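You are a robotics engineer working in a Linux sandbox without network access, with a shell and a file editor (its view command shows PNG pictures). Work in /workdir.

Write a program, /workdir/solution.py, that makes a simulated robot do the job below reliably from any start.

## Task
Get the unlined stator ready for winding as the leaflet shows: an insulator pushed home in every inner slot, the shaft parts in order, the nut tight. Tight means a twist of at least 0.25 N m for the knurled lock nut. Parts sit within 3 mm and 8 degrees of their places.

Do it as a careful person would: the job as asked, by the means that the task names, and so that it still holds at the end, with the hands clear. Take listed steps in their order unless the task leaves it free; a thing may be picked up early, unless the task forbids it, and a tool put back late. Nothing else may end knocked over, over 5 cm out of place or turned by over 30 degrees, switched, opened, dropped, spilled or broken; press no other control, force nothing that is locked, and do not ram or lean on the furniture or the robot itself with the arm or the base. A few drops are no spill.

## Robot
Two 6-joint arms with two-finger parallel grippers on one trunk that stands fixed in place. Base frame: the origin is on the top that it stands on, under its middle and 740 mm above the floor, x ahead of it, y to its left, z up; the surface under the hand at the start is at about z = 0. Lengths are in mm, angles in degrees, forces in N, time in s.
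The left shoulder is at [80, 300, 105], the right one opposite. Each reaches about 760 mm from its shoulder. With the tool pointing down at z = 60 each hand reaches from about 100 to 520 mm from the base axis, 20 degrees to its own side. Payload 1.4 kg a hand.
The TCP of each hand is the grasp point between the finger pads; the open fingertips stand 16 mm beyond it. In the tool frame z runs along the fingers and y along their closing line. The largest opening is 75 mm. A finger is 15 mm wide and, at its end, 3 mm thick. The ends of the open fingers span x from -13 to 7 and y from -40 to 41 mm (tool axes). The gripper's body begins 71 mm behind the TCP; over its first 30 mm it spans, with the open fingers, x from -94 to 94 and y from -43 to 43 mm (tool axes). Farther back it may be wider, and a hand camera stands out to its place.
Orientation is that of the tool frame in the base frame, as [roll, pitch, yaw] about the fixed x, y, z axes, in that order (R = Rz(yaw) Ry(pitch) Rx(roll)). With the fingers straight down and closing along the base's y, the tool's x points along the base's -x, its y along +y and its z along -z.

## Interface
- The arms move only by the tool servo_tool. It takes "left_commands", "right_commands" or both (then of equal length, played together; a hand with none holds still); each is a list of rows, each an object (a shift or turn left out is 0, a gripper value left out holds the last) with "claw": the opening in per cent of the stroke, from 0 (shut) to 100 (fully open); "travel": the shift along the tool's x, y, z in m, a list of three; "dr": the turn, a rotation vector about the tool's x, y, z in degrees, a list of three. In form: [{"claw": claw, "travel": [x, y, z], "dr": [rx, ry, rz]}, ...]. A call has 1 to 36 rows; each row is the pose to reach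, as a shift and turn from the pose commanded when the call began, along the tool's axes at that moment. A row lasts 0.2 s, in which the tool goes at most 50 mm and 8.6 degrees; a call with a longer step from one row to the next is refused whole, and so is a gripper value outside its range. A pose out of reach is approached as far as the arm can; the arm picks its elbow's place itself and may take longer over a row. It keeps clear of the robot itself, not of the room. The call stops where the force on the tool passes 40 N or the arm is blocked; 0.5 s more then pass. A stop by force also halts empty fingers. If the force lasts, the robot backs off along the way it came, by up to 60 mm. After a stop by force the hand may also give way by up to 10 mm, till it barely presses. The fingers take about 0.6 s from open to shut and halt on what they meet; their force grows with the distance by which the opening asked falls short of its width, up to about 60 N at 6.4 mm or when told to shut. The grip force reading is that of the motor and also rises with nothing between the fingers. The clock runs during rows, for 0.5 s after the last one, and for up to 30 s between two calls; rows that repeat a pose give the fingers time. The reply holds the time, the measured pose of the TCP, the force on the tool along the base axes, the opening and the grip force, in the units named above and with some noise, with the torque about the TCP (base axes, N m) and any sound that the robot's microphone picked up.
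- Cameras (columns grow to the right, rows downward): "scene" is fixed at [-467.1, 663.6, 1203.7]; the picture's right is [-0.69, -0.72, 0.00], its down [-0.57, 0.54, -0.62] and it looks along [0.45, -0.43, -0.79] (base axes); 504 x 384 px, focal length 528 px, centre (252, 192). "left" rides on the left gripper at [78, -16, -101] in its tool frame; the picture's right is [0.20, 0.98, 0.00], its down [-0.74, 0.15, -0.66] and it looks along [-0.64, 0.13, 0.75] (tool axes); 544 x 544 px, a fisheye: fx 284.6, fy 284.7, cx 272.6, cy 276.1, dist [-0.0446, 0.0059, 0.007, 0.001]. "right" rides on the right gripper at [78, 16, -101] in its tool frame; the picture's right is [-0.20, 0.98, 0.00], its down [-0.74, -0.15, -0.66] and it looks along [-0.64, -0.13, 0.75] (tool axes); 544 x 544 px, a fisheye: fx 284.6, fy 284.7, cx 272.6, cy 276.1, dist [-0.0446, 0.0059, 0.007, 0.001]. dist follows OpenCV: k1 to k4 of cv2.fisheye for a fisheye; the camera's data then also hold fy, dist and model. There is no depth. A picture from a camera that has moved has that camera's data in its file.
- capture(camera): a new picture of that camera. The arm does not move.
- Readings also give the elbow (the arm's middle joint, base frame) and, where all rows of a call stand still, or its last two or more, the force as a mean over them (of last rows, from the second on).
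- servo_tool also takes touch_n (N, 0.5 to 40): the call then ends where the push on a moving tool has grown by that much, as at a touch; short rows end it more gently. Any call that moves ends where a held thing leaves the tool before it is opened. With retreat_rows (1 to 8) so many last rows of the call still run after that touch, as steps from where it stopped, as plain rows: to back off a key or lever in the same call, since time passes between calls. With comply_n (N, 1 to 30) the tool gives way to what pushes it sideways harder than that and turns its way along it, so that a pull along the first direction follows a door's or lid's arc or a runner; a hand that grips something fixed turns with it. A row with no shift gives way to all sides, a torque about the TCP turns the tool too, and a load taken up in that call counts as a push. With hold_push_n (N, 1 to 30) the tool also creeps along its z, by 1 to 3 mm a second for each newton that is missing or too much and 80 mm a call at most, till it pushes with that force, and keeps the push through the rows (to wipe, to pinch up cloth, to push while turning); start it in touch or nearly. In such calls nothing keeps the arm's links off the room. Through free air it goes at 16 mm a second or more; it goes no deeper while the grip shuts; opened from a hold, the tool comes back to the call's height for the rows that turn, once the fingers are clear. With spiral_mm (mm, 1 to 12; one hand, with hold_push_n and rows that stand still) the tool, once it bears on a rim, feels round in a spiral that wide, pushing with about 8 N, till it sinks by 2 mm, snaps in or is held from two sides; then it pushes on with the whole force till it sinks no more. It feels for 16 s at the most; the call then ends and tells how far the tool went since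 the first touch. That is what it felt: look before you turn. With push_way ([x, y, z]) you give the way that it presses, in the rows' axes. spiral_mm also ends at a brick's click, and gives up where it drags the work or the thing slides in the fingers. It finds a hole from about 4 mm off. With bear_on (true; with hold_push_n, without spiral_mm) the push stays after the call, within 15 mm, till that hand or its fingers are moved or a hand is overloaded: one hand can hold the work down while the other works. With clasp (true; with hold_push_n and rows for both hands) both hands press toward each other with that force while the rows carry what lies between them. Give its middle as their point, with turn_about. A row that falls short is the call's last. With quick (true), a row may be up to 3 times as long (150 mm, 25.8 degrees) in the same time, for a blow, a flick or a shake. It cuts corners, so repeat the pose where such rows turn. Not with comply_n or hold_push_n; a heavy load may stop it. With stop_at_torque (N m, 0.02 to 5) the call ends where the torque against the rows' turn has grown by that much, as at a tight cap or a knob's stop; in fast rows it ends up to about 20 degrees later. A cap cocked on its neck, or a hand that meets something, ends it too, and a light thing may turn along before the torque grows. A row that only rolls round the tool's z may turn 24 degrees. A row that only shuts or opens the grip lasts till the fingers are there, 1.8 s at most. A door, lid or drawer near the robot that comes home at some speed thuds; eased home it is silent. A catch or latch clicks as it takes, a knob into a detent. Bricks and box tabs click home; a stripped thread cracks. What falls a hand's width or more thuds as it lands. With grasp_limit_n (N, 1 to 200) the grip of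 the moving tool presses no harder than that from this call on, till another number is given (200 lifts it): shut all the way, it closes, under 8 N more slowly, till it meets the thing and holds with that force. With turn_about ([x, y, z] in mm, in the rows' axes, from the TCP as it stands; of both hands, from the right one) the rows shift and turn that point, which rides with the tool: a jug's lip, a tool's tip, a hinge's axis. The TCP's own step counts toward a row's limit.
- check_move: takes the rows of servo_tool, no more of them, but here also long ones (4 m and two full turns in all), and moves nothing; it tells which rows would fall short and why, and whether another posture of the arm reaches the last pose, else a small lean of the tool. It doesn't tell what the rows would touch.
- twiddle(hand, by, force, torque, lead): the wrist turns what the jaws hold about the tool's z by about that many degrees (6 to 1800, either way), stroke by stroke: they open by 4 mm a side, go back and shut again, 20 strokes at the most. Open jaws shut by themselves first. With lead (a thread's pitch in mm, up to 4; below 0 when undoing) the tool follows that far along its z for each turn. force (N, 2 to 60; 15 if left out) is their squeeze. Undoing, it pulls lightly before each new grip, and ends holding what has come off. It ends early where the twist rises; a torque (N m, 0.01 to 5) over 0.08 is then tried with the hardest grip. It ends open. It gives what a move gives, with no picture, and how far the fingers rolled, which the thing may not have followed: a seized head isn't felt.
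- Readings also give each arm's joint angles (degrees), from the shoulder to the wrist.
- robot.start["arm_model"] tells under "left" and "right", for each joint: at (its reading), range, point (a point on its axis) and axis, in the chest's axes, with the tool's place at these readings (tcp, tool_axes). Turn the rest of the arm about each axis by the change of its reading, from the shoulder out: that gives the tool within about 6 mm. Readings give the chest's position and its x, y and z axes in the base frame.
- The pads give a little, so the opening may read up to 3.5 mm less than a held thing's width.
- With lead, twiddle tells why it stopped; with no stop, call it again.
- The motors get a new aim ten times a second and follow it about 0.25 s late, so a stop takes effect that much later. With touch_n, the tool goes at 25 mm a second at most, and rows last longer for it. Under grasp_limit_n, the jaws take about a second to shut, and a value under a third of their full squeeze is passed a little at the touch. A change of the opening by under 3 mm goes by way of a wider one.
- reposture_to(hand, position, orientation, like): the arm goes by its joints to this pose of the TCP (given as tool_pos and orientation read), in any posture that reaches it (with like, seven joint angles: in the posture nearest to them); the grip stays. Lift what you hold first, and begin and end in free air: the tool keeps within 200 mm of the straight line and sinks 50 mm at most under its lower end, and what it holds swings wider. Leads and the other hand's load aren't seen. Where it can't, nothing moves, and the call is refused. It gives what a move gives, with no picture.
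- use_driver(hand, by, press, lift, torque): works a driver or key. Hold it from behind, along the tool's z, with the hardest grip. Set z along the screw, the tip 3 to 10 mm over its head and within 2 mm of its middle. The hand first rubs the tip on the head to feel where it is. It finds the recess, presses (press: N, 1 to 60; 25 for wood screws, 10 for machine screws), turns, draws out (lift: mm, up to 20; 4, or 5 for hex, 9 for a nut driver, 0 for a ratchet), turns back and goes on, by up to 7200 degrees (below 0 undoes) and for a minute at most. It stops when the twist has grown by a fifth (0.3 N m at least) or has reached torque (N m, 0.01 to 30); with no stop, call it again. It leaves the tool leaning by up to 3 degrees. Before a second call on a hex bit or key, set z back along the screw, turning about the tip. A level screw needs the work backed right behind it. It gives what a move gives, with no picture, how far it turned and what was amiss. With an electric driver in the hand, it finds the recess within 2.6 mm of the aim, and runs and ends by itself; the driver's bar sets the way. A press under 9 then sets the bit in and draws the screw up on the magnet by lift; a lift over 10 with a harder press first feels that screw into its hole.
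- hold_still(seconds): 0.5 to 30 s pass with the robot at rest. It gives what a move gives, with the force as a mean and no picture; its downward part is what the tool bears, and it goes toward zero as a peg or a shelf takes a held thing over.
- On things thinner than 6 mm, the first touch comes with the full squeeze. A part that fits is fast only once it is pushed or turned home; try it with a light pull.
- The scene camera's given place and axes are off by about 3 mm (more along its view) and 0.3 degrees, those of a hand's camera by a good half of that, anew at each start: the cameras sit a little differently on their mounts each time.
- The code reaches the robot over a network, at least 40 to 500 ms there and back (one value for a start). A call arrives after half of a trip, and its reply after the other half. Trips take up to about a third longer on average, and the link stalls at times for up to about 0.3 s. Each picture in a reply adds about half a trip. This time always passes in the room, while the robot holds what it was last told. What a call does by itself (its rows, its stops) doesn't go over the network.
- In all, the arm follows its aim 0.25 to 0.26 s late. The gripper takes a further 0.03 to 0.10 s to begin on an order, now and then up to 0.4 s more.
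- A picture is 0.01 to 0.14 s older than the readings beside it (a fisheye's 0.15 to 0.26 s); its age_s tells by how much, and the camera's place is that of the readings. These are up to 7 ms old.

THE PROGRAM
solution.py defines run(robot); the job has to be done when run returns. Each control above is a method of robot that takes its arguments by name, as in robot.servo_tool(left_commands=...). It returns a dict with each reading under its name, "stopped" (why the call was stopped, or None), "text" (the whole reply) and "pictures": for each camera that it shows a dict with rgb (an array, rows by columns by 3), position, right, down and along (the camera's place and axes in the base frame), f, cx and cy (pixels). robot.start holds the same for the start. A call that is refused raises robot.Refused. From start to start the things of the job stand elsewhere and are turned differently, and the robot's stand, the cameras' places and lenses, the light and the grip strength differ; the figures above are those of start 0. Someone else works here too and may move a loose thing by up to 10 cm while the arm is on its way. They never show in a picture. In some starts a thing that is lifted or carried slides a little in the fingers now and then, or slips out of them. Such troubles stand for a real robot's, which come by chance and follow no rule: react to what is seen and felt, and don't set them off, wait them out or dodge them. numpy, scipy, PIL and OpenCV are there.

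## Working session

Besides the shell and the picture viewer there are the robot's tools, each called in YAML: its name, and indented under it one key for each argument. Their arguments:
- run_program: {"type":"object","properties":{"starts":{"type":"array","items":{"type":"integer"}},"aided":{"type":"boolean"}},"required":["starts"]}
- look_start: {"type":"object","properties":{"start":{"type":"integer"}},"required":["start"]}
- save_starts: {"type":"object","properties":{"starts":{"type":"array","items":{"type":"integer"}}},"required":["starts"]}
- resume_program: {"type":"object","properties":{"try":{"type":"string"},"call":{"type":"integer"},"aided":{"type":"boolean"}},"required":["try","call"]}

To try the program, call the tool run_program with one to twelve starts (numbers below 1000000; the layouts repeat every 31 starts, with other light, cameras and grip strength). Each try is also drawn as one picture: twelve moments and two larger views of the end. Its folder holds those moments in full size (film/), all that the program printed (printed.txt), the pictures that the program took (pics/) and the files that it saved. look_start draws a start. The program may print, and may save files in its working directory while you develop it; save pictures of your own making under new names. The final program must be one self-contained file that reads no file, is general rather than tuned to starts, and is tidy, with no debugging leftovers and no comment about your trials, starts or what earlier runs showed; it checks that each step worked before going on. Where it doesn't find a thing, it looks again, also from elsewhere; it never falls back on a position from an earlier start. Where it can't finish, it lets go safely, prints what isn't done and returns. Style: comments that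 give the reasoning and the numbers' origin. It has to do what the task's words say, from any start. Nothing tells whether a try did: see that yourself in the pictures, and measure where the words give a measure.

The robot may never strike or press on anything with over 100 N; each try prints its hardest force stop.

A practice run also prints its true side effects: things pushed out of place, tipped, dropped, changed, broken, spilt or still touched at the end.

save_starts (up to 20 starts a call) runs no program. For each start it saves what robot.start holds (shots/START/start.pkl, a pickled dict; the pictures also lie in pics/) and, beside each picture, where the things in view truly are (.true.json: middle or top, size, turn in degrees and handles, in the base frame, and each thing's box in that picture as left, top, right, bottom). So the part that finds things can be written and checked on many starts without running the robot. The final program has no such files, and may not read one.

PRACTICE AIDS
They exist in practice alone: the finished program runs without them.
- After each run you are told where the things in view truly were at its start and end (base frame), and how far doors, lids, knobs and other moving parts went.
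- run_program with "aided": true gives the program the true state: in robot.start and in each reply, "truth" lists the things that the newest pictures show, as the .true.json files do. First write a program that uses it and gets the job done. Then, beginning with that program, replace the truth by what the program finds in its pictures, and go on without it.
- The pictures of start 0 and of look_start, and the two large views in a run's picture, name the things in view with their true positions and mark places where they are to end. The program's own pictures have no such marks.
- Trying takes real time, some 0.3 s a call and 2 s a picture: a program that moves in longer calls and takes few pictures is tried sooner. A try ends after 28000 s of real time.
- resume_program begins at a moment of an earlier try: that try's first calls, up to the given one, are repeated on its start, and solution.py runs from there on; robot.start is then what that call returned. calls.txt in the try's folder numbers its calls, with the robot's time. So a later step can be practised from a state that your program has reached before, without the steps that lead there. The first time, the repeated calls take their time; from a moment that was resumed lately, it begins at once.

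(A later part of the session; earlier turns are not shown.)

```bash
cd /workdir; head -c 29500 src/i_job.py
```

```text
# --------------------------------------------------------------------- job

# Postures from which a hand's camera sees all of its half of the bench, with the hand over 200 mm up.
SURVEY = np.array([(0, 0, 85, 80, 90, 0), (40, 0, 85, 80, 90, 0), (62, 0, 85, 84, 85, 85), (25, 10, 75, 84, 85, 85),
                   (-15, 10, 75, 84, 85, 85), (-55, 10, 75, 84, 85, 85), (-85, -12, 96, 84, 90, -85),
                   (-45, -12, 96, 84, 90, -85), (-5, -12, 96, 84, 90, -85), (35, -12, 96, 84, 90, -85),
                   (70, -12, 96, 84, 90, -85), (15, -25, 108, 86, 90, 0), (-50, -10, 92, 84, 90, 0)], float)
# Yaw, roll and least pitch of the hand for looking at one place from several sides.
VANTAGES = [(-80, -10, 20), (-60, 12, 15), (0, 0, 40), (0, 0, 18), (60, -12, 15), (80, 10, 20)]
NUT_TURNS = 8.0                        # the nut has 9 mm to go on a pitch of 1.5 mm; the rest is to spare
TIGHT = 0.42                           # N m: the task's 0.25 and what the friction in the reading may vary
PATIENCE = 30                          # steps without progress; a part that is regrasped thrice takes eight


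def vantages(arm, point, lowest, kinds=VANTAGES):
    """Postures that have this point in the middle of the picture, with the tool no lower than that."""
    postures, bearing = [], heading(point - shoulder(arm.side))
    for yaw, roll, least in kinds:
        for pitch, distance in itertools.product(range(least, 61, 6), range(125, 300, 20)):
            R = rot_z(bearing) @ rot_y(-pitch) @ rot_x(roll) @ rot_z(yaw) @ DOWN
            tool = Pose(point - R @ [25, 0, distance], R)
            if tool.p[2] > lowest and distance < 129 + 4 * (pitch - least) and arm.room(arm.solve(tool)) > 3:
                postures.append(arm.solve(tool))
                break
    return postures


class Job:
    def __init__(self, robot):
        self.arms = [Arm(robot, "left"), Arm(robot, "right")]
        self.scene = self.planner = None
        self.arm = self.arms[0]            # the one at work; the other is parked
        self.held = None                   # the step whose part is in the hand
        self.inspected = self.slots_checked = self.tight = False
        self.pushes = collections.Counter()        # how often each slot's insulator has been pushed
        self.idle = 0                      # steps since the job last got on

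    # ---- getting about

    def go(self, goal, rest=2):
        """Take the working arm, with what it holds, clear of everything to these joint angles."""
        way = None if goal is None else route(self.arm, goal, self.scene.obstacles(), self.held and self.held.load)
        if way is None:
            raise NoWay(f"the {self.arm.name} hand has no clear way")
        self.arm.travel(way, rest)

    def change_to(self, arm):
        if arm is not self.arm:
            self.go(PARK, 0)
            self.arm = arm

    # ---- looking

    @staticmethod
    def sweep(arm, postures):
        """Views from those of these high postures that the arm can get to. It ends parked."""
        views = []
        for angles in postures:
            with contextlib.suppress(NoWay):
                arm.travel([angles], 2)
                views.append(arm.look())
        arm.travel([PARK])
        return views

    def survey(self):
        """Find the stator, learn the arms' errors from how it shows, and find all the parts."""
        stator, sightings, views = None, [], []

        def sweep(arm, postures):
            nonlocal stator
            for view in self.sweep(arm, postures):
                views.append(view)
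                found = search_stator(view, stator)
                if found is not None:
                    stator = found
                    sightings.append(Sighting(view, stator))

        # Straight up at first, then pitched outward, as the wrist can't stay upright any higher.
        for arm in self.arms:
            up = [raised(arm, arm.tool, height) for height in (25, 55, 85)]
            arm.travel(up + [PARK] * (arm is not self.arm))
        for arm in self.arms:
            sweep(arm, SURVEY)
        if stator is None:
            raise Mishap("the stator is nowhere to be seen")
        for arm in self.arms:
            stator = calibrate(self.arms, stator, sightings)
            if norm((stator.p - shoulder(arm.side))[:2]) < 680:
                sweep(arm, vantages(arm, stator.p + CORE_TOP * UP, 200))
        self.scene = Scene(calibrate(self.arms, stator, sightings))
        # An arm that has hardly seen the stator is still degrees out, and is left parked.
        self.arms = [arm for arm in self.arms if sum(s.arm is arm for s in sightings) >= 4]
        log('sightings', [sum(s.arm is arm for s in sightings) for arm in self.arms], 'stator', self.scene.stator.p)  #DBG
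        if not self.arms:
            raise Mishap("the stator shows in too few pictures")
        self.arm, self.planner = self.arms[0], Planner(self.scene, self.arms)
        views = [view for view in views if view.arm in self.arms]
        for view in views:
            view.pose = view.stance.camera(view.arm.model)
        self.scene.map_bench(views)
        self.scene.search(views)

    def tour(self, point, lowest):
        """Views of a point from several sides."""
        views = []
        for kinds in (VANTAGES[1::2], VANTAGES[::2]):
            for angles in vantages(self.arm, point, lowest, kinds):
                if len(views) < 3:
                    with contextlib.suppress(NoWay):
                        self.go(angles)
                        views.append(self.arm.look())
        return views

    def seek(self, thing, point):
        """Look round this point of the bench for a thing that isn't where it should be."""
        scene, self.arm.claw = self.scene, 75.0
        views, known = self.tour(point * [1, 1, 0], 105), thing in scene.things
        if known:
            if len(scene.best_views(views, thing.middle, 2)) < 2:
                # Its place is hidden from here, so nothing speaks against what was seen before.
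                thing.doubted = True
                return
            scene.things.remove(thing)
        others = list(scene.things)
        scene.update(views)
        found = min((new for new in scene.things if new.shape is thing.shape and new not in others),
                    key=lambda new: norm(new.middle - point), default=None)
        thing.doubted = found is not None and norm(found.middle - thing.middle) < 8
        if known and not thing.doubted:
            scene.shun(thing.middle)
            scene.mirages += [(thing.shape, thing.middle)] * (found is None)
        if found is not None:
            log('found', found.shape.name, found.middle, found.pose.R[2, 2], found.floor, found.match)  #DBG
            # It keeps its record, so that what has failed with it isn't tried again and again.
            thing.pose, thing.floor = found.pose, found.floor
            scene.things[scene.things.index(found)] = thing

    def look_everywhere(self):
        views, self.idle = [], self.idle + PATIENCE // 4
        for arm in sorted(self.arms, key=lambda arm: arm is not self.arm):
            self.change_to(arm)
            arm.claw = 75.0
            self.go(PARK, 0)
            views += self.sweep(arm, SURVEY)
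        self.scene.update(views)

    def inspect(self):
        """See from several sides where the stator stands now, and what is in it and on it."""
        scene, yaw, places = self.scene, heading(self.scene.stator.R[:, 0]), []
        if self.held is None:
            self.change_to(min(self.arms, key=lambda arm: norm(shoulder(arm.side) - scene.stator.p) - 120 * (arm is self.arm)))
            self.arm.claw = 75.0
        views = self.tour(scene.stator.p + CORE_TOP * UP, 200)
        for view in views:
            reckoned = view.pose
            found = scene.stator if lock_on_stator(view, scene.stator) else search_stator(view)
            if found is not None:
                found = reckoned * view.pose.inv() * found
                places.append([*found.out(CORE_TOP * UP)[:2], yaw + wrap(heading(found.R[:, 0]) - yaw, SLOT_STEP)])
            view.pose = reckoned
        if not places:
            raise Mishap("the stator is nowhere to be seen")
        shift, turn = stator_frame(np.mean(places, 0)).apart(scene.stator)
        log('inspect', len(views), np.array(places) - [*scene.stator.p[:2], yaw])  #DBG
        if shift > 2.0 or turn > 1.5:
            scene.stator = stator_frame(np.mean(places, 0))
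        views = [view for view in views if lock_on_stator(view, scene.stator)]
        for view in views: spy(view, NUT, scene.seat(GUARD), 'inspect')  #DBG
        if len(views) >= 2:
            scene.take_stock(views)
        self.inspected = True
        return views

    def sight_stator(self, view):
        """Lock a view on the stator. Gives the map from the scene to the arm's own reckoning there.

        If the hand hides too much of it, the reckoning alone is good to a millimetre after an inspection.
        """
        reckoned = view.pose
        if lock_on_stator(view, self.scene.stator):
            log('lock', len(view.eyelets[0]), (reckoned * view.pose.inv()).out(self.scene.stator.p + CORE_TOP * UP) - self.scene.stator.p - CORE_TOP * UP)  #DBG
        elif not self.inspected:
            self.inspect()
            raise Mishap("the stator didn't show where it was, and has been looked at again")
        return reckoned * view.pose.inv()

    def hover(self, tool):
        """Come down beside the shaft, having seen from above it that the stator is still there. Gives the view."""
        self.go(raised(self.arm, tool, 45), 1)
        self.sight_stator(self.arm.look())
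        self.go(self.arm.solve(tool))
        return self.arm.look()

    def sight_load(self, view):
        """See how the part sits in the jaws: they centre it, but it may have slid or swung between them."""
        step, shape = self.held, self.held.thing.shape
        if not self.holds_well():
            raise Mishap(f"the {shape.name} has turned in the jaws")
        tool = view.pose * view.arm.model.seat.inv()
        part, (x, y, z), still = tool * step.tool.inv(), tool.R.T, np.zeros(3)
        # Its distance from the camera hardly shows in a picture, and is left as the grasp gave it.
        across = np.cross(y, part.out(shape.middle) - view.pose.p)
        ways = [np.r_[across / norm(across), still], np.r_[0.6 * y, still], np.r_[still, 2.5 * y]]
        log('prior', pose_miss(step.grasp.tool * tool.inv() * part, Pose([0, 0, 0])))  #DBG
        spy(view, shape, part, 'prior')  #DBG
        match, part = refine(view, shape, part, np.array(ways), tool.out(PINCH), cost=0.004, least=0.2)
        log('in hand', match, pose_miss(step.grasp.tool * tool.inv() * part, Pose([0, 0, 0])))  #DBG
        spy(view, shape, part, 'hand')  #DBG
        if shape is PLATE:
            turn, clarity = notch_turn(view, part)
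            log('notches', turn, clarity)  #DBG
            part = turned(part, turn * (clarity > 0.3))
        step.tool = part.inv() * tool

    # ---- taking and putting down

    def holds_well(self, width=None):
        """Whether the jaws span the part as planned. The pads give, so they read up to 3.5 mm less."""
        return -4.5 < self.arm.opening - (width or self.held.grasp.width) < 2.0

    def pick(self, step):
        """Take the step's part, unless a close look shows that it has to be planned anew."""
        arm, thing, grasp, shape = step.arm, step.thing, step.grasp, step.thing.shape
        self.change_to(arm)
        cloud, gap = self.scene.obstacles(thing), 0.5 - self.planner.daring
        tool = self.planner.on_bench(step.hold, shape, thing.pose, thing.floor, cloud, 3.0, gap + 2)[1]
        arm.claw = grasp.opening
        self.go(overlook(arm, tool, grasp.opening, cloud))
        before, view = thing.pose, arm.look()
        seen = self.scene.confirm(thing, view)
        spy(view, shape, thing.pose, 'pick')  #DBG
        log('close look', seen, pose_miss(thing.pose, before))  #DBG
        if not seen and not thing.doubted:
            self.seek(thing, thing.middle)
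            return
        tool, way_out = thing.pose * before.inv() * tool, self.planner.way_out(shape, thing.pose, thing.floor)
        shift, turn = thing.pose.apart(before)
        if shift > 10 or turn > 20 or self.planner.ease(arm, [tool, tool.moved(way_out)], grasp.opening, cloud, 0.5, gap) is None:
            return
        if arm.tool.apart(tool)[1] > 8:
            self.go(raised(arm, tool, 35), 0)
        arm.settle(tool, 0.7 * way_out, 1.4)
        arm.grip(0, grasp_limit_n=25 if shape is INSULATOR else 40)
        log('width', arm.opening, grasp.width)  #DBG
        # A part that is gripped aslant may well turn, and is only to be put down anyway.
        if not self.holds_well(grasp.width) and not (grasp.cost >= ASLANT and arm.opening > 8):
            if arm.opening < 3 and not seen:
                self.scene.mirages.append((shape, thing.middle))
                self.scene.things.remove(thing)
            arm.grip(grasp.opening)
            arm.shift(way_out)
            self.seek(thing, thing.middle)
            raise Mishap(f"the jaws didn't close on the {shape.name}")
        self.scene.things.remove(thing)
        self.planner.failed[thing, step.hold] -= 1
        # The part is held as far off as the hand stood, except across the jaws, which centre it.
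        off = tool.inv() * arm.tool
        self.held, step.tool = step, grasp.tool * Pose(off.p * [1, 0, 1], off.R)
        arm.burden, self.inspected, thing.doubted = WEIGHTS[shape], False, False
        arm.shift(way_out, 5)

    def let_go(self, opening):
        self.held, self.arm.burden = None, 0.0
        self.arm.grip(opening)

    def shelve(self):
        """Give up on what the held part was to do: it goes back on the bench."""
        step = self.held
        self.planner.failed[step.hold, step.target] += 3
        if isinstance(step.target, Pose):
            self.scene.shun(step.target.out(step.thing.shape.middle))
            step.thing.chain = []
        plan = self.planner.relay(step.thing, step.hold)
        step.target, step.tries = step.thing.pose if plan is None else plan.target, 0

    def put_down(self):
        """Set the part on the bench, level, for another grasp."""
        arm, step, shape = self.arm, self.held, self.held.thing.shape
        floor = round(step.target.out(shape.corners)[:, 2].min())
        way = self.planner.on_bench(step.hold, shape, step.target, floor, self.scene.obstacles(step.thing), 0.5, -3.0)
        if way is None:
            raise Mishap(f"there is no room to put the {shape.name} down")
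        part = way[1] * step.grasp.tool.inv()
        self.go(raised(arm, way[1], 30))
        if self.holds_well():
            self.sight_load(arm.look())
        tool = part * step.tool
        arm.settle(tool.moved(8 * UP), 10 * UP, 2.0)
        arm.press([tool.moved(h * UP) for h in (5, 2, 0, 0, 0)], [-f * UP for f in (0, 0, 0, 1, 2)], step.tool.into([0, 0, 0]))
        shift = (arm.tool.p - tool.p) * [1, 1, 0]
        log('put down', pose_miss(arm.tool, tool))  #DBG
        arm.press([tool], [0 * UP], PINCH)
        self.let_go(max(step.grasp.opening, arm.opening + 14))
        step.thing.pose, step.thing.floor = part.moved(shift), floor
        self.scene.things.append(step.thing)
        arm.shift(24 * UP)

    # ---- fitting

    def bear(self, parts, forces, rest=1):
        """Lead the held part through these poses with these forces on its foot. Gives where it gets to."""
        step = self.held
        self.arm.press([part * step.tool for part in parts], forces, step.tool.into([-4, 0, 0]), rest)
        return self.arm.tool * step.tool.inv()

    def feel_in(self, mouth):
        """Dip the tilted part's toe in, slide it along till it is caught, and bring the part upright.

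        This finds a hole that is 2 mm off, with forces of 2 N at the most. Gives where the part gets to.
        """
        shape = self.held.thing.shape
        ahead, dip = (-mouth.R[:, 0], 3.0) if shape is INSULATOR else (mouth.R[:, 0], 2.5)
        self.arm.settle(tilted(shape, mouth, TILT, SLIDE, -2) * self.held.tool, 10 * UP, 1.1)
        ways = [(TILT, SLIDE, depth) for depth in (0, dip - 1.5, dip)] + [(TILT, slide, dip) for slide in (4, 2, 0.5, 0.5)] \
            + [(tilt, 0.3, dip) for tilt in (8, 5, 2, 0, 0)]
        forces = [0 * UP, 0 * UP, -UP] + [push * ahead - UP for push in (0.3, 0.6, 1, 1.5)] + [ahead - 2 * UP] * 5
        part = self.bear([tilted(shape, mouth, *way) for way in ways], forces)
        log('upright', pose_miss(mouth.inv() * part, Pose([0, 0, 0])))  #DBG
        return part

    def lead_down(self, slot, part):
        """Lead an insulator whose toe is caught down into its slot. Gives how deep it gets."""
        toe = Pose([-TEARDROP_LENGTH, 0, 0])
        for swing in (0, 8, 12):
            # Beyond a millimetre of slack, the slot tells better than the picture how the part sits in the jaws.
            off = (part.p - slot.p) * [1, 1, 0]
            mouth = slot.moved(off * max(0.0, 1 - 1 / (norm(off) + 1e-6)))
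            if swing:
                # A turn about the narrow end brings the wide end over the slot.
                wiggle = [(turned(mouth * toe, yaw) * toe.inv()).moved(-5.5 * UP) for yaw in swing * np.sin(np.linspace(0, 2 * math.pi, 13))]
                wiggle = [pose for pose in wiggle if self.arm.room(self.arm.solve(pose * self.held.tool)) > 0]
                part = self.bear(wiggle, [-2 * UP] * len(wiggle)) if wiggle else part
                log('wiggled', slot.p[2] - part.p[2])  #DBG
            if slot.p[2] - part.p[2] > 3.5:
                part = self.bear([mouth.moved(-down * UP) for down in (6, 8, INSERT_DEPTH, INSERT_DEPTH)], [-UP] * 4)
                log('down', pose_miss(slot.inv() * part, Pose([0, 0, 0])))  #DBG
            if slot.p[2] - part.p[2] > INSERT_DEPTH - 1.5:
                break
        return slot.p[2] - part.p[2]

    def line_slot(self):
        arm, step, k = self.arm, self.held, self.held.target
        view = self.hover(self.scene.slot(k).moved(HOVER * UP) * step.tool)
        slot = self.sight_stator(view) * self.scene.slot(k)
        self.sight_load(view)
        if self.lead_down(slot, self.feel_in(slot)) < INSERT_DEPTH - 2.5:
            raise Mishap(f"the insulator didn't go into slot {k}")
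        self.let_go(step.grasp.width + 6)
        self.scene.lined.add(k)
        self.scene.proud.add(k)
        arm.shift(18 * UP)
        self.push_home(k, slot)

    def push_home(self, k, slot=None):
        """Press on the cuff with the fingertips. slot is its place as the working arm has just seen it."""
        self.pushes[k] += 1
        arm, home = self.planner.push_hold(k, self.arm)
        if arm is None:
            raise NoWay(f"slot {k} is out of reach")
        fresh = slot is not None and arm is self.arm
        self.change_to(arm)
        arm.claw = PUSH_OPENING
        if not fresh:
            slot = self.sight_stator(self.hover(self.scene.slot(k).moved(HOVER * UP) * home)) * self.scene.slot(k)
        home = slot * home
        if arm.tool.apart(home)[1] > 25:
            self.go(arm.solve(home.moved(25 * UP)), 0)
        arm.follow(arm.line(arm.tool, home.moved(18 * UP), 8), 2)
        arm.press([home.moved(h * UP) for h in (14, 10, 6, 3, 0, 0, 0, 0)], [-f * UP for f in (0, 0, 0, 0, 1, 3, 6, 8)],
                  FINGERTIP.mean(0))
        sunk = home.p[2] - arm.tool.p[2]
        log('pushed', pose_miss(slot.inv() * arm.tool, slot.inv() * home)[:3], math.degrees(math.acos(-home.R[2, 2])), 'left', -sunk)  #DBG
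        arm.follow(arm.line(home, home.moved(24 * UP), 8))
        # The hand gives by about 1.5 mm under these 8 N; with no cuff under it, it would go on by over 5 mm.
        if -0.7 < sunk < 4.5:
            self.scene.proud.discard(k)
        else:
            self.inspect()

    def thread(self):
        """Put a shaft part over the shaft's top and lead it down to its seat."""
        arm, step, shape = self.arm, self.held, self.held.thing.shape
        costs = self.planner.on_shaft(arm, step.tool, shape, np.arange(SLOTS) * SLOT_STEP)
        if not costs:
            raise Mishap(f"the {shape.name} can't be threaded on with this grasp")
        turn = min(costs, key=costs.get)
        if shape is NUT:
            # It starts as far anticlockwise as it can, for a long first stroke.
            turns = self.planner.stroke(arm, step.tool, SHAFT_TOP + 3) or [turn]
            turn = max(costs, key=lambda turn: wrap(turn - np.mean(turns)) - 20 * costs[turn])
        top = turned(self.scene.stator, turn).moved(SHAFT_TOP * UP)
        self.go(arm.solve(top.moved(20 * UP) * step.tool))
        view = arm.look()
        top = self.sight_stator(view) * top
        self.sight_load(view)
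        if shape is NUT:
            return self.start_nut(top, (turn - turns[-1] + 20) % 360 - 20)
        depth = top.p[2] - self.feel_in(top).p[2]
        travel = SHAFT_TOP - self.scene.seat(shape).p[2]
        while depth < travel - 1.0:
            aim = min(travel, depth + 12)
            part = self.bear([top.moved(-down * UP) for down in np.linspace(depth, aim, 5)[1:]], [-UP] * 4, 2)
            log('lower', aim, pose_miss(top.inv() * part, Pose([0, 0, 0])))  #DBG
            if top.p[2] - part.p[2] < aim - 1.5:
                stir = [1.5 * polar(1.0, angle) - 2 * UP for angle in range(0, 720, 60)] + [-2 * UP]
                part = self.bear([part.moved(-UP)] * len(stir), stir)
                log('stir', pose_miss(top.inv() * part, Pose([0, 0, 0])))  #DBG
            if top.p[2] - part.p[2] < depth + 1:
                break
            depth = top.p[2] - part.p[2]
        # The part may have slid in the jaws by some millimetres.
        if depth < travel - 4:
            arm.shift((depth + 10) * UP)
            raise Mishap(f"the {shape.name} didn't go down the shaft")
        for _ in range(3 * (shape is PLATE)):
            view = arm.look()
            lock_on_stator(view, self.scene.stator)
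            turn, clarity = notch_turn(view, self.scene.seat(PLATE))
            log('notches at seat', turn, clarity)  #DBG
            if abs(turn) < 2.5 or clarity < 0.3:
                break
            part = self.bear([turned(part, -turn)] * 2, [-UP] * 2)
        self.let_go(step.grasp.width + 4)
        self.scene.stack.append(shape)
        arm.shift((travel + 10) * UP, 10)

    def start_nut(self, top, sweep):
        """Set the nut on the shaft's top, turn it clockwise by sweep under a light push, and try it with a pull."""
        arm = self.arm
        arm.settle(top.moved(2 * UP) * self.held.tool, 8 * UP, 1.1)
        self.bear([top] * 4, [-push * UP for push in range(4)], 2)
        parts = [turned(top, -turn) for turn in np.linspace(0, sweep, math.ceil(abs(sweep) / 6) + 1)]
        low = self.bear(parts, [-3 * UP] * len(parts), 2).p[2]
        lifted = self.bear(parts[-1:] * 3, [0 * UP, 2 * UP, 4 * UP], 2).p[2] - low
        log('nut started', sweep, low - top.p[2], 'lifted', lifted)  #DBG
        # A loose nut would have followed the 4 N by over 2 mm.
        if lifted > 1.7:
            raise Mishap("the nut's thread didn't take")
        self.bear(parts[-1:] * 2, [-UP] * 2)
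        self.let_go(48)
        self.scene.stack.append(NUT)
        arm.shift(20 * UP)

    def wind(self, tools, down):
        """Turn the nut through these tool poses under a push. Gives the twist against that, friction included."""
        try:
            self.arm.press(tools, [-down * UP] * len(tools), PINCH, 2)
        except Mishap:
            # Jaws that slip round a seated nut are reported as having lost it.
            if "left the tool" not in str(self.arm.reply["stopped"]):
                raise
            return math.inf
        return self.arm.torque[2]

    def tighten(self):
        """Run the nut down in strokes, with so light a grip that the jaws slip when it seats; then pull it tight."""
        arm, tool, turns = self.planner.nut_hold(self.arm)
        if len(turns) < 5:
            raise Mishap("there is no room to turn the nut")
        self.change_to(arm)
        arm.claw, middle = 48.0, len(turns) // 2
        self.go(raised(arm, turned(self.scene.stator, turns[middle]).moved(NUT_GRIP_LEVEL * UP) * tool, 34))
        base = self.sight_stator(arm.look()) * self.scene.stator.moved(NUT_GRIP_LEVEL * UP)
        tools = [turned(base, turn) * tool for turn in turns]
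        arm.settle(tools[middle], 20 * UP, 2.0)
        at, idle, seated = middle, [], False
        for _ in range(math.ceil(NUT_TURNS * 360 / (turns[0] - turns[-1]))):
            arm.follow([arm.solve(tool) for tool in tools[at::-1]], 2)
            if arm.adrift:
                arm.settle(tools[0], 4 * UP, 2.0)
            at = 0
            arm.grip(0, grasp_limit_n=60 if seated else 15)
            if not self.holds_well(2 * NUT.radius):
                arm.grip(48)
                self.scene.stack.remove(NUT)
                raise Mishap("the nut isn't on the shaft")
            # Seated, the thread stiffens by 0.025 N m a degree, so it is turned on by one step of 6 degrees
            # at a time. A push of 15 N keeps the stator from turning along.
            was_seated, rising = seated, 0
            while at < len(tools) - 1 and seated == was_seated and not self.tight:
                last = min(len(tools) - 1, at + (1 if seated else 9))
                twist, at = self.wind(tools[at + 1:last + 1], 15 if seated else 3), last
                friction = np.median(idle) if len(idle) > 2 else 0.08
                log('wind', at, seated, twist, friction, arm.tool.p - tools[at].p, arm.opening)  #DBG
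                if not seated:
                    idle.append(twist)
                    seated = twist > friction + 0.1
                elif twist < math.inf:
                    rising += twist > friction + 0.3
                    self.tight = twist > friction + TIGHT or rising > 2
            if was_seated:
                arm.press([tools[at]], [0 * UP], PINCH)
                # A whole stroke without a rise shows that it was only the arm's friction.
                seated = twist > friction + 0.1
            arm.grip(48)
            if self.tight:
                break
        arm.shift(30 * UP)
        match, rise = rise_over(self.inspect(), NUT, self.scene.seat(NUT), np.arange(-3, 12, 0.25))
        log('nut height', match, rise)  #DBG
        if not self.tight or match > LIKELY and rise > 2:
            self.tight = False
            raise Mishap("the nut isn't down on the collar")

    # ---- the whole

    def undone(self):
        """What is still to be done, in its order."""
        empty = SLOTS - len(self.scene.lined) if self.scene else SLOTS
        return [f"line {empty} of the slots"] * (empty > 0) + ["push the insulators home"] * bool(empty or self.scene.proud) \
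            + [f"put on the {shape.name}" for shape in SHAFT_PARTS[len(self.scene.stack) if self.scene else 0:]] \
            + ["tighten the nut"] * (not self.tight)

    def to_push(self):
        """The slots whose insulators stand proud, unless three pushes haven't changed that."""
        return [k for k in self.scene.proud if self.pushes[k] < 3]

    def fetch(self, shape):
        if not any(thing.shape is shape for thing in self.scene.things):
            self.inspect()
            if self.scene.missing(shape) > 0:
                self.look_everywhere()
            if self.scene.missing(shape) > 0 and not any(thing.shape is shape for thing in self.scene.things):
                self.scene.mirages = []
                raise Mishap(f"no {shape.name} is to be seen")
            return
        step = self.planner.next_step(shape, self.arm)
        if step is None:
            self.look_everywhere()
            raise Mishap(f"no {shape.name} is within reach")
        log_step(self, step)  #DBG
        step.thing.failures += 1
        self.planner.failed[step.thing, step.hold] += 1
        self.pick(step)

    def deliver(self):
        step = self.held
        if step.tries >= 3 or step.target in self.scene.lined:
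            self.shelve()
        step.tries += 1
        if isinstance(step.target, Pose):
            self.put_down()
        elif step.target is None:
            self.thread()
        else:
            self.line_slot()

    def advance(self):
        """Do the next thing that has to be done."""
        scene = self.scene
        if self.held is None: checkpoint(self)  #DBG
        if self.held is not None:
            self.deliver()
        elif self.to_push():
            self.push_home(min(self.to_push()))
        elif len(scene.lined) < SLOTS:
            self.fetch(INSULATOR)
            self.slots_checked = False
        elif not self.slots_checked:
            self.inspect()
            self.slots_checked = not self.to_push()
        elif len(scene.stack) < len(SHAFT_PARTS):
            self.fetch(SHAFT_PARTS[len(scene.stack)])
        else:
            self.tighten()

    def back_off(self):
        """Rise from where the hand has got to: clear of the shaft if it holds a ring that may be on it."""
        arm = self.arm
        on_shaft = norm((arm.tool.out(PINCH) - self.scene.stator.p)[:2]) < 20
        height = max(SHAFT_TOP + 45 - arm.tool.p[2], 0) if on_shaft else 24.0 * (arm.tool.p[2] < 130)
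        steps = [raised(arm, arm.tool, h) for h in np.arange(6, height + 1, 6)]
 
```

```bash
cd /workdir; tail -c +29501 src/i_job.py; cat dev/hooks.py dev/job.py dev/r3.py
```

```text
       if steps and steps[0] is not None:
            arm.follow([angles for angles in steps if angles is not None])

    def recover(self):
        """After a mishap, back off and find out what has become of the part."""
        arm, step = self.arm, self.held
        if step is None:
            if arm.claw == 0:
                arm.grip(min(75.0, arm.opening + 12))
            self.back_off()
            return
        arm.grip(0)
        place = arm.tool.p
        if arm.opening < 3:
            self.let_go(4)
            self.back_off()
            if norm((place - self.scene.stator.p)[:2]) < CORE_RADIUS + 30:
                self.inspect()
            if self.scene.missing(step.thing.shape) > 0:
                self.seek(step.thing, place)
            return
        self.back_off()
        if not self.holds_well() or isinstance(step.target, Pose):
            self.shelve()

    def work(self):
        """Go on until all is done, or until nothing has come of many steps in a row."""
        self.survey()
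        self.carry_on()

    def carry_on(self):
        best = 0
        while not self.tight and self.idle <= PATIENCE:
            try:
                self.advance()
            except Mishap as mishap:
                print(mishap)
                log('MISHAP', mishap)  #DBG
                with contextlib.suppress(Mishap):
                    self.recover()
            done = len(self.scene.lined) + len(self.scene.stack)
            best, self.idle = max(best, done), (self.idle + 1) * (done <= best)

    def finish(self):
        """Put down what is still held, and take the hands clear."""
        if self.held is not None:
            with contextlib.suppress(Mishap):
                self.shelve()
                self.put_down()
        if self.held is not None:
            self.let_go(75.0)
        if self.scene is not None:
            with contextlib.suppress(Mishap):
                self.back_off()
                self.go(PARK, 0)


def run(robot):
    job = Job(robot)
    try:
        job.work()
    except Mishap as mishap:
        print(mishap)
    job.finish()
    print("Not done: " + "; ".join(job.undone()) if job.undone() else "The stator is ready for winding.")


# ---- development only ----
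import pickle as _pickle, time as _time
np.set_printoptions(suppress=True, precision=2, linewidth=170)
class _Spy:
    def __init__(s, robot):
        s._r = robot; s.start = robot.start; s.Refused = robot.Refused; s.log = []; s.n = 0; s.f = open('log.pkl', 'wb'); s.tag = ''
        s._dump(dict(call='start', n=0, reply=s._strip(robot.start)))
    def _strip(s, r):
        r = dict(r)
        if 'pictures' in r: r['pictures'] = {c: dict(p, rgb=cv2.imencode('.jpg', p['rgb'][:, :, ::-1], [cv2.IMWRITE_JPEG_QUALITY, 98, cv2.IMWRITE_JPEG_SAMPLING_FACTOR, cv2.IMWRITE_JPEG_SAMPLING_FACTOR_444])[1]) for c, p in r['pictures'].items()}
        return r
    def _dump(s, e): _pickle.dump(e, s.f); s.f.flush()
    def note(s, **kw): s._dump(dict(call='note', n=s.n, **kw))
    def __getattr__(s, name):
        f = getattr(s._r, name)
        def g(**kw):
            t = _time.time(); r = f(**kw); s.n += 1; s.last = r
            s._dump(dict(call=name, n=s.n, args=kw, reply=s._strip(r), real=_time.time() - t, tag=s.tag))
            return r
        return g
# ---- dev harness for the job ----
import json as _json, os as _os
np.set_printoptions(suppress=True, precision=1, linewidth=200)
_R = None; _shots = []
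_ALL = SHAFT_PARTS + [INSULATOR]
class Cap(Exception): pass
_mishaps = [0]; CAP_TIME = 1750; CAP_MISHAPS = 14
def log(*a):
    _mishaps[0] += a[0] == 'MISHAP'
    print('   ', _R.n, *[round(float(x), 2) if isinstance(x, (float, np.floating)) else x for x in a])
def log_step(job, st):
    R = st.grasp.tool.R; tg = st.target
    print('STEP n=%d t=%.0f' % (_R.n, job.arm.reply['time']), st.thing.shape.name, st.thing.middle, 'up' if st.thing.upright else 'lying', st.arm.name,
          'yaw %d lean %d' % (heading(-R[:, 0]), round(math.degrees(math.acos(-R[2, 2])))), '->', ('bench', tg.p, 'up' if tg.R[2, 2] > .9 else 'lying') if isinstance(tg, Pose) else tg)
def spy(view, shape, pose, tag):
    _R.note(tag=tag, shape=_ALL.index(shape), pose=(pose.p, pose.R), cam=(view.pose.p, view.pose.R), arm=view.arm.name, opening=view.opening, errors=view.arm.model.errors)
    if tag == 'prior': return
    u = np.round(view.pixels(pose.out(shape.middle))); half = 70 if shape is INSULATOR else 105; k = 210 / half / 1.5
    im = cv2.resize(cv2.getRectSubPix(view.rgb, (2 * half,) * 2, tuple(map(float, np.clip(u, 0, 543)))), (280, 280), interpolation=cv2.INTER_CUBIC)
    P, N = outline(view, shape, pose); ok = view.shows(pose.out(P))
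    for p, o in zip((view.pixels(pose.out(P)) - u + half) * k - 0.5, ok): cv2.circle(im, tuple(np.round(p).astype(int)), 1, (255, 0, 255) if o else (255, 255, 0), -1)
    cv2.putText(im, '%d %s' % (_R.n, tag), (2, 14), 0, 0.5, (255, 255, 0)); cv2.imwrite('spy_%04d_%s.jpg' % (_R.n, tag), im[:, :, ::-1])
def _P(p): return (p.p, p.R)
def checkpoint(job):
    sc = job.scene
    if job.arm.reply['time'] > CAP_TIME - 300 * (len(sc.stack) < 5) or _mishaps[0] >= CAP_MISHAPS: raise Cap()
    st = dict(arms={a.name: (a.model.errors, a.command, a.trim, a.way, a.claw, a.adrift, a.barred) for a in job.arms}, arm=job.arm.name, stator=_P(sc.stator),
              things=[(_ALL.index(t.shape), _P(t.pose), t.floor, t.failures) for t in sc.things], lined=sc.lined, proud=sc.proud, checked=job.slots_checked, chains=[[_P(c) for c in t.chain] for t in sc.things], stack=[_ALL.index(s) for s in sc.stack],
              clear=np.packbits(sc.clear), behind=np.packbits(sc.behind), racks=[_P(r) for r in sc.racks], boards=sc.boards)
    _pickle.dump(st, open('state_%d.pkl' % _R.n, 'wb'))
def restore(job, path):
    st = _pickle.load(open(path, 'rb')); job.arms = [a for a in job.arms if a.name in st['arms']]
    for a in job.arms:
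        e, a.command, a.trim, a.way, a.claw, a.adrift, a.barred = st['arms'][a.name]; a.model = ArmModel(a.side, e)
        if a.name == st['arm']: job.arm = a
    sc = job.scene = Scene(Pose(*st['stator'])); job.planner = Planner(sc, job.arms); sh = MAP.shape[:2]
    for i, p, f, n in st['things']: sc.things.append(Thing(_ALL[i], Pose(*p), f)); sc.things[-1].failures = n
    sc.lined, sc.stack, sc.racks, sc.boards = set(st['lined']), [_ALL[i] for i in st['stack']], [Pose(*r) for r in st['racks']], st['boards']
    sc.proud, job.slots_checked = set(st.get('proud', ())), st.get('checked', False)
    for t, c in zip(sc.things, st.get('chains', [])): t.chain = [Pose(*p) for p in c]
    sc.clear, sc.behind = (np.unpackbits(st[k])[:sh[0] * sh[1]].reshape(sh) > 0 for k in ('clear', 'behind'))
def _entries(run):
    f = open('/workdir/runs/%s/log.pkl' % run, 'rb')
    while True:
        try: yield _pickle.load(f)
        except EOFError: return
def begin(robot):
    """Job, surveyed or restored as /workdir/dev/resume.json says: [[run, call], ...]."""
    global _R
    _R = _Spy(robot); job = Job(_R)
    if robot.start['time'] > 1:
        def off(c):
            es = [e for e in _entries(c[0]) if e['n'] <= c[1] and 'left_tool_pos' in e.get('reply', {})]
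            if not es: return 50
            e = es[-1]
            return sum(norm(np.array(e['reply'][k]) - robot.start[k]) for k in ('left_tool_pos', 'right_tool_pos')) + abs(e['reply']['time'] - robot.start['time'])
        run, n = min(_json.load(open('/workdir/dev/resume.json')), key=off); _R.n = n; print('resumed', run, n, off((run, n)))
        m = max(k for k in (int(f[6:-4]) for f in _os.listdir('/workdir/runs/' + run) if f.startswith('state_')) if k <= n)
        restore(job, '/workdir/runs/%s/state_%d.pkl' % (run, m))
        for e in _entries(run):
            if e['call'] == 'servo_tool' and m < e['n'] <= n:
                for a in job.arms:
                    rows = e['args'].get(a.name + '_commands')
                    if rows:
                        a.command = inverse(a.side, forward(a.side, a.command) * Pose(np.array(rows[-1]['travel']) * 1000, from_rotvec(rows[-1]['dr']))); a.claw = rows[-1]['claw'] * 0.75; job.arm = a
    else: job.survey()
    return job
def run(robot):
    import traceback
    t0 = _time.process_time(); print('wall', _time.strftime('%H:%M:%S'))
    job = begin(robot)
    try: job.carry_on()
    except Cap: print('CAP', job.undone(), job.arm.reply['time'], 'cpu', round(_time.process_time() - t0), _time.strftime('%H:%M:%S')); return
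    except Exception: traceback.print_exc(); return
    job.finish(); print('END', job.undone(), job.arm.reply['time'], 'cpu', round(_time.process_time() - t0), _time.strftime('%H:%M:%S'))
```

```bash
cd /workdir; cat src/c_vision.py src/d_parts.py src/f_calibrate.py
```

```text
# ------------------------------------------------------------------ vision

class View:
    """A hand-camera picture, with the best estimate of where the camera stood."""

    def __init__(self, picture, arm, stance):
        self.rgb, self.arm, self.stance, self.opening = picture["rgb"], arm, stance, arm.opening
        self.focal = np.array([picture["f"], picture["fy"]])
        self.centre = np.array([picture["cx"], picture["cy"]])
        self.lens = picture["dist"]
        self.pose = stance.camera(arm.model)
        self.eyelets = None            # (indices, pixels) once the stator is found in it

    def bend(self, t):
        k, s = self.lens, t * t
        return 1 + s * (k[0] + s * (k[1] + s * (k[2] + s * k[3])))

    def pixels(self, points, pose=None):
        X = (pose or self.pose).into(points)
        r = np.hypot(X[..., 0], X[..., 1]) + 1e-9
        t = np.minimum(np.arctan2(r, X[..., 2]), 1.5)
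        return X[..., :2] * (t * self.bend(t) / r)[..., None] * self.focal + self.centre

    def rays(self, pixels):
        x = (np.asarray(pixels, float) - self.centre) / self.focal
        t = d = np.linalg.norm(x, axis=-1) + 1e-9
        for _ in range(6):
            t = d / self.bend(t)
        return np.concatenate([x * (np.sin(t) / d)[..., None], np.cos(t)[..., None]], -1) @ self.pose.R.T

    def ground(self, pixels, z):
        """Where these pixels' rays meet the level z."""
        d = self.rays(pixels)
        return self.pose.p + d * ((z - self.pose.p[2]) / np.minimum(d[..., 2], -1e-3))[..., None]

    def shows(self, points, margin=2.5):
        """Which points lie in the picture and are not hidden by the hand."""
        points, seat = np.asarray(points, float), self.arm.model.seat
        uv = self.pixels(points)
        in_tool = seat.out(self.pose.into(points.reshape(-1, 3)))
        hidden = fingers(round(self.opening)).hide(seat.p, in_tool, margin).reshape(points.shape[:-1])
        # The lens lights a circle of 300 px; the wrist fills the picture below row 400.
        return (np.linalg.norm(uv - self.centre, axis=-1) < 294) & (abs(uv - [272, 201]) < [269, 199]).all(-1) & ~hidden

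    def sample(self, image, points):
        uv = self.pixels(points).astype(np.float32)
        flat = uv.reshape(-1, uv.shape[-2], 2) if uv.ndim > 1 else uv.reshape(1, 1, 2)
        return cv2.remap(image, flat, None, cv2.INTER_LINEAR).reshape(uv.shape[:-1] + image.shape[2:])

    def patch(self, image, middle, half, step):
        """The level square round middle, as if seen from straight above (x across, y down)."""
        return self.sample(image, middle + grid(half, step))

    def whiteness(self):
        """Log of the weakest colour: high only on white things, and free of the exposure."""
        return np.log(self.rgb.min(2).astype(np.float32) + 20)


def grid(half, step):
    a = np.arange(-round(half / step), round(half / step) + 1) * step
    x, y = np.meshgrid(a, a)
    return np.stack([x, y, 0 * x], -1)


def summit(score):
    """The best score and its offset in cells from the middle; no offset if it is on the border."""
    i, j = np.unravel_index(score.argmax(), score.shape)
    if not (0 < i < score.shape[0] - 1 and 0 < j < score.shape[1] - 1):
        return float(score[i, j]), None
    return float(score[i, j]), np.array([j + vertex(*score[i, j - 1:j + 2]) - (score.shape[1] - 1) / 2,
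                                         i + vertex(*score[i - 1:i + 2, j]) - (score.shape[0] - 1) / 2, 0])


def vertex(a, b, c):
    """Place of the top of the parabola through three evenly spaced values."""
    return 0.5 * (c - a) / (2 * b - a - c + 1e-9)


def correlate(image, template, mask):
    """Normalised correlation under a mask, damped where the picture is nearly flat."""
    mask = (mask / mask.sum()).astype(np.float32)
    template = template - (template * mask).sum()
    kernel = (template * mask / math.sqrt((template ** 2 * mask).sum())).astype(np.float32)
    image = image - np.float32(image.mean())
    mean = cv2.matchTemplate(image, mask, cv2.TM_CCORR)
    spread = cv2.matchTemplate(image * image, mask, cv2.TM_CCORR) - mean ** 2
    return cv2.matchTemplate(image, kernel, cv2.TM_CCORR) / np.sqrt(np.maximum(spread, 0) + 0.05 ** 2)


def eyelet_score(image, step):
    r = np.linalg.norm(grid(8.0, step), axis=-1)
    return correlate(image, np.exp(-0.5 * ((r - EYELET_RADIUS) / 0.9) ** 2), (r > 2.7) & (r <= 8.0))


def fit_camera(view, stator, indices, pixels):
    """Move the view's pose so that the eyelets fall on their pixels; gives each one's miss."""
    start, points = view.pose, stator.out(EYELETS[indices])
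    fit = least_squares(lambda x: (view.pixels(points, start.nudged(x)) - pixels).ravel(),
                        np.zeros(6), loss="cauchy", f_scale=0.3)
    view.pose = start.nudged(fit.x)
    return np.linalg.norm(fit.fun.reshape(-1, 2), axis=1)


def lock_on_stator(view, stator, reaches=(5.0, 1.5)):
    """Fix the camera's pose from the eyelets, given a pose good to a few millimetres."""
    white, start, step = view.whiteness(), view.pose, 0.4
    for reach in reaches:
        indices, pixels = [], []
        for k, point in enumerate(stator.out(EYELETS)):
            score, offset = summit(eyelet_score(view.patch(white, point, 8.0 + reach, step), step))
            if score > 0.55 and offset is not None:
                indices.append(k)
                pixels.append(view.pixels(point + offset * step))
        if len(indices) < 6:
            view.pose = start
            return False
        indices, pixels = np.array(indices), np.array(pixels)
        good = fit_camera(view, stator, indices, pixels) < 0.5
    if good.sum() < max(6, 0.65 * len(good)):
        view.pose = start
        return False
    view.eyelets = indices[good], pixels[good]
    fit_camera(view, stator, *view.eyelets)
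    return True


def search_stator(view, near=None):
    """Find the circle of 14 eyelets with no good prior. Gives the stator's pose as this view has it.

    If near is given, that pose is kept and the view's pose is fitted to it instead.
    """
    step, half = 1.25, 250.0 if near is None else 150.0
    middle = view.ground([272, 130], CORE_TOP) if near is None else near.p + CORE_TOP * UP
    score = eyelet_score(view.patch(view.whiteness(), middle, half, step), step)
    rows, cols = np.nonzero((score > 0.55) & (score >= cv2.dilate(score, np.ones((9, 9)))))
    if len(rows) < 8:
        return None
    spots = middle[0] + 1j * middle[1] + (cols + 1j * rows - (len(score) - 1) / 2 * (1 + 1j)) * step
    centres = (middle + grid(half - 60, 4.0)).reshape(-1, 3) @ [1, 1j, 0]
    d = (spots[None] - centres[:, None]).astype(np.complex64)
    votes = (np.exp(-((abs(d) - EYELET_CIRCLE) / 9) ** 2 + 1j * SLOTS * np.angle(d))).sum(1)
    best = abs(votes).argmax()
    if abs(votes[best]) < 4.5:
        return None
    yaw = math.degrees(np.angle(votes[best])) / SLOTS
    if near is not None:
        yaw = heading(near.R[:, 0]) + wrap(yaw - heading(near.R[:, 0]), SLOT_STEP)
    stator = Pose([centres[best].real, centres[best].imag, 0], rot_z(yaw))
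    # An arm that is not yet calibrated sees the circle as an ellipse, so match it affinely.
    model, guess = np.c_[EYELETS[:, :2], np.ones(SLOTS)], stator.out(EYELETS) @ [1, 1j, 0]
    for reach in (10, 7, 4):
        gaps = abs(guess[:, None] - spots[None])
        indices = np.nonzero(gaps.min(1) < reach)[0]
        if len(indices) < 8:
            return None
        found = spots[gaps.argmin(1)[indices]]
        guess = model @ np.linalg.lstsq(model[indices], found, rcond=None)[0]
    pixels = view.pixels(np.c_[found.real, found.imag, np.full(len(found), CORE_TOP)])
    start = view.pose
    if near is not None:
        view.pose, stator = near * stator.inv() * view.pose, near
    fit_camera(view, stator, indices, pixels)
    if lock_on_stator(view, stator, (3.0, 1.5)) and len(view.eyelets[0]) >= 8 \
            and view.pose.apart(start)[1] < 12:
        return stator
    view.pose, view.eyelets = start, None
    return None


# ------------------------------------------------------- parts in pictures

def trace(view, pose, corners, count):
    """Points spread evenly round a convex body's outline, their outward normals in the picture,
    and a test for pixels that the body covers."""
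    uv = view.pixels(pose.out(corners))
    loop = cv2.convexHull(uv.astype(np.float32), returnPoints=False)[:, 0]
    after = np.roll(loop, -1)
    sides = uv[after] - uv[loop]
    lengths = np.linalg.norm(sides, axis=1) + 1e-9
    along = (np.arange(count) + 0.5) / count * lengths.sum()
    k = np.searchsorted(np.cumsum(lengths), along)
    share = 1 - (np.cumsum(lengths)[k] - along) / lengths[k]
    normals = sides[:, ::-1] * [1, -1] / lengths[:, None]

    def covers(pixels):
        return ((pixels[:, None] - uv[loop]) * normals).sum(2).max(1) < 0.3

    return corners[loop[k]] + share[:, None] * (corners[after[k]] - corners[loop[k]]), normals[k], covers


def outline(view, shape, pose):
    """The edges that a part shows in a view: points in its frame, and their normals in the picture."""
    traces, edges = [trace(view, pose, solid, 48) for solid in shape.solids], []
    for own in traces:
        shown = np.ones(48, bool)
        for other in traces:
            if other is not own:
                shown &= ~other[2](view.pixels(pose.out(own[0])))
        edges.append((own[0][shown], own[1][shown]))
    sight = pose.into(view.pose.p) - shape.middle
    if abs(sight[2]) > 0.35 * norm(sight):
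        end = (shape.height if sight[2] > 0 else 0) * UP
        bore, normals, _ = trace(view, pose, shape.bore + end, 20 if shape.tint is WHITE else 32)
        edges.append((bore, -normals))
        if shape.tint is not WHITE:
            edges.append(trace(view, pose, circle(shape.radius) + end, 32)[:2])
    return [np.concatenate(column) for column in zip(*edges)]


def open_outline(view, shape, pose, least=0.5):
    """The outline without what the hand or the picture's edge hides; None if too little is left."""
    points, normals = outline(view, shape, pose)
    shown = view.shows(pose.out(points))
    return (points[shown], normals[shown]) if shown.mean() > least else None


def slopes(image, blur):
    image = cv2.GaussianBlur(image, (0, 0), blur)
    return cv2.Sobel(image, -1, 1, 0) / 8, cv2.Sobel(image, -1, 0, 1) / 8


class Edges:
    """The edges in the piece of a picture round a point. A clear one counts for nearly 1.

    An insulator is whiter than all round it, so its edges have a known sign. The rings are shiny
    or dark, and any change of colour counts for them: their edge directions are kept as doubled angles.
    """

    def __init__(self, view, shape, point, blur, reach=20.0):
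        scale = 1.25 * view.focal[0] / norm(point - view.pose.p)
        half = min(260, int(scale * (norm(np.ptp(shape.corners, axis=0)) / 2 + reach)) + 6)
        middle = np.clip(np.round(view.pixels(point)), 0, 543)
        piece = np.log(cv2.getRectSubPix(view.rgb, (2 * half + 1,) * 2, tuple(middle)) + np.float32(12))
        self.corner, self.signed = middle - half, shape.tint is WHITE
        knee = 0.1 / math.hypot(blur, 1.0)
        if self.signed:
            x, y = slopes(piece @ np.float32(shape.tint), blur)
            self.field = -np.dstack([x, y]) / np.sqrt(x * x + y * y + knee ** 2)[..., None]
        else:
            x, y = slopes(piece @ np.float32([[0.4, 1.2, -0.7], [0.4, -1.2, -0.7], [0.2, 0, 1.4]]), blur)
            power = (x * x + y * y).sum(2) + 1e-9
            self.field = (np.dstack([(x * x - y * y).sum(2), 2 * (x * y).sum(2)])
                          / np.sqrt(power * (power + knee ** 2))[..., None])

    def score(self, pixels, normals):
        """The mean match of each row of outline pixels."""
        field = cv2.remap(self.field, (pixels - self.corner).astype(np.float32), None, cv2.INTER_LINEAR)
        x, y = normals.T
        if not self.signed:
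            x, y = x * x - y * y, 2 * x * y
        match = field[..., 0] * x + field[..., 1] * y
        return np.where(match > 0, match * np.sqrt(abs(match)), 0.3 * match).mean(1)


def refine(view, shape, pose, ways, pivot, steps=(1.5, 0.8, 0.8, 0.4, 0.4, 0.2, 0.1), cost=0.0, least=0.5):
    """Slide and turn a pose along these ways (rows of shift and turn about the pivot) to fit best.

    Each unit gone along a way takes cost times its square off the match.
    """
    def moved(x):
        return Pose(pivot).nudged(x @ ways) * Pose(-pivot) * pose

    edges, gone = Edges(view, shape, pose.out(shape.middle), 0.8), np.zeros(len(ways))
    tries = np.array(list(itertools.product((0, -1, 1), repeat=len(ways))))
    for number, step in enumerate(steps):
        if number % 3 == 0:
            shown = open_outline(view, shape, moved(gone), least)
            if shown is None:
                return 0.0, pose
            origin, base = gone, view.pixels(moved(gone).out(shown[0]))
            drifts = np.array([view.pixels(moved(gone + e).out(shown[0])) - base for e in np.eye(len(ways))])
        options = gone + step * tries
        scores = edges.score(base + np.tensordot(options - origin, drifts, 1), shown[1])
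        best = (scores - cost * (options ** 2).sum(1)).argmax()
        gone = options[best]
    return float(scores[best]), moved(gone)


def settle_on_floor(view, shape, pose):
    """Refine the place and the turn of a part that rests on something level."""
    ways = np.array([[1, 0, 0, 0, 0, 0], [0, 1, 0, 0, 0, 0], [0, 0, 0, 0, 0, 4.0]])
    is_round = shape is not INSULATOR and pose.R[2, 2] > 0.9
    return refine(view, shape, pose, ways[:2] if is_round else ways, pose.out(shape.middle))


def best_match(view, shape, poses, reach):
    """Try these poses, each shifted level by up to reach. Gives the best one's match and pose."""
    edges, found = Edges(view, shape, poses[0].out(shape.middle), 1.2, reach + 8), []
    shifts = grid(reach, min(1.5, max(1.0, reach / 7))).reshape(-1, 3)
    for pose in poses:
        shown = open_outline(view, shape, pose)
        if shown is not None:
            middle = pose.out(shape.middle)
            slides = view.pixels(middle + shifts) - view.pixels(middle)
            scores = edges.score(view.pixels(pose.out(shown[0]))[None] + slides[:, None], shown[1])
            found.append((scores.max(), pose.moved(shifts[scores.argmax()])))
    found.sort(key=lambda f: -f[0])
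    return max([settle_on_floor(view, shape, pose) for score, pose in found[:4] if score > 0.8 * found[0][0]],
               key=lambda f: f[0], default=(0.0, poses[0]))


def rest_poses(view, shape, pixel, floor, rests):
    """The ways in which a part whose middle shows at this pixel may rest on that floor."""
    poses = []
    for R in rests:
        height = shape.resting(R, shape.middle, floor).out(shape.middle)[2]
        span = 360 if shape is INSULATOR else 180 if R[2, 2] < 0.9 else 1
        poses += [shape.resting(rot_z(yaw) @ R, view.ground(pixel, height), floor) for yaw in range(0, span, 15)]
    return poses


def rise_over(views, shape, seat, rises):
    """How well these views bear out a part at one of these heights over its seat, and which that is."""
    middle, scores, play = seat.out(shape.middle), [], grid(0.6, 0.6).reshape(-1, 3)
    for view in views:
        shown = open_outline(view, shape, seat)
        if shown is not None:
            places = seat.out(shown[0]) + (np.multiply.outer(rises, UP)[:, None] + play).reshape(-1, 1, 3)
            scores.append(Edges(view, shape, middle, 0.8, 28).score(view.pixels(places), shown[1]).reshape(len(rises), -1))
    if not scores:
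        return 0.0, 0.0
    # The shaft may hide a part from one side, so the worst of several views is left out.
    scores = np.sort(scores, 0)[len(scores) > 2:].mean(0).max(1)
    return float(scores.max()), float(rises[scores.argmax()])


def notch_turn(view, pose):
    """How far the plate's notches are turned from where this pose has them, and how clearly they show."""
    angles = np.arange(0, 360, SLOT_STEP / 8)
    points = pose.out(polar(np.array([[24.5], [25.5], [26.5]]), angles) + PLATE.height * UP)
    shade = -np.log(view.sample(view.rgb, points) + np.float32(12)) @ np.float32(PLATE.tint)
    teeth = (shade.mean(0) * np.exp(1j * np.radians(SLOTS * angles))).reshape(SLOTS, 8).mean(1)
    teeth = teeth[view.shows(points).all(0).reshape(SLOTS, 8).all(1)]
    if len(teeth) < 3:
        return 0.0, 0.0
    votes = (teeth / (abs(teeth) + 0.02)).mean()
    return math.degrees(np.angle(votes)) / SLOTS, abs(votes)


# ------------------------------------------------------------- calibration

def stator_frame(x):
    return Pose([x[0], x[1], 0.0], rot_z(x[2]))


def pose_miss(a, b):
    return np.r_[a.p - b.p, to_rotvec(a.R @ b.R.T)]


class Sighting:
    """A view's camera pose in the stator's frame, and how far that is to be trusted."""

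    def __init__(self, view, stator):
        self.arm, self.stance, self.pose = view.arm, view.stance, stator.inv() * view.pose
        points = stator.out(EYELETS[view.eyelets[0]])
        slope = np.array([(view.pixels(points, view.pose.nudged(0.01 * e)) - view.pixels(points)).ravel()
                          for e in np.eye(6)]).T / 0.01
        # An eyelet is found to about 0.12 px, and a joint is where its model says to 0.08 degrees.
        _, joints, axes = chain(self.stance.side, self.stance.q)
        wobble = 0.08 * np.c_[np.radians(np.cross(axes, view.pose.p - joints)), axes]
        spread = 0.12 ** 2 * np.linalg.inv(slope.T @ slope) + wobble.T @ wobble \
            + np.diag([0.2, 0.2, 0.2, 0.03, 0.03, 0.03]) ** 2
        self.weight = np.linalg.inv(np.linalg.cholesky(spread))


def calibrate(arms, stator, sightings):
    """Fit the arms' reading errors and the stator's place to all that the cameras saw."""
    def unpack(x):
        errors = USUAL_ERROR + ERROR_SPREAD * x[3:].reshape(len(arms), -1)
        return stator_frame(x), {arm: ArmModel(arm.side, e) for arm, e in zip(arms, errors)}

    def misses(x):
        frame, models = unpack(x)
        return np.concatenate([x[3:]] + [s.weight @ pose_miss(s.stance.camera(models[s.arm]), frame * s.pose)
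                                         for s in sightings])

    x = np.concatenate([stator.p[:2], [heading(stator.R[:, 0])]]
                       + [(arm.model.errors - USUAL_ERROR) / ERROR_SPREAD for arm in arms])
    fit = least_squares(misses, x, loss="soft_l1", f_scale=2.0, ftol=1e-4)
    stator, models = unpack(fit.x)
    for arm in arms:
        arm.model = models[arm]
    return stator
```

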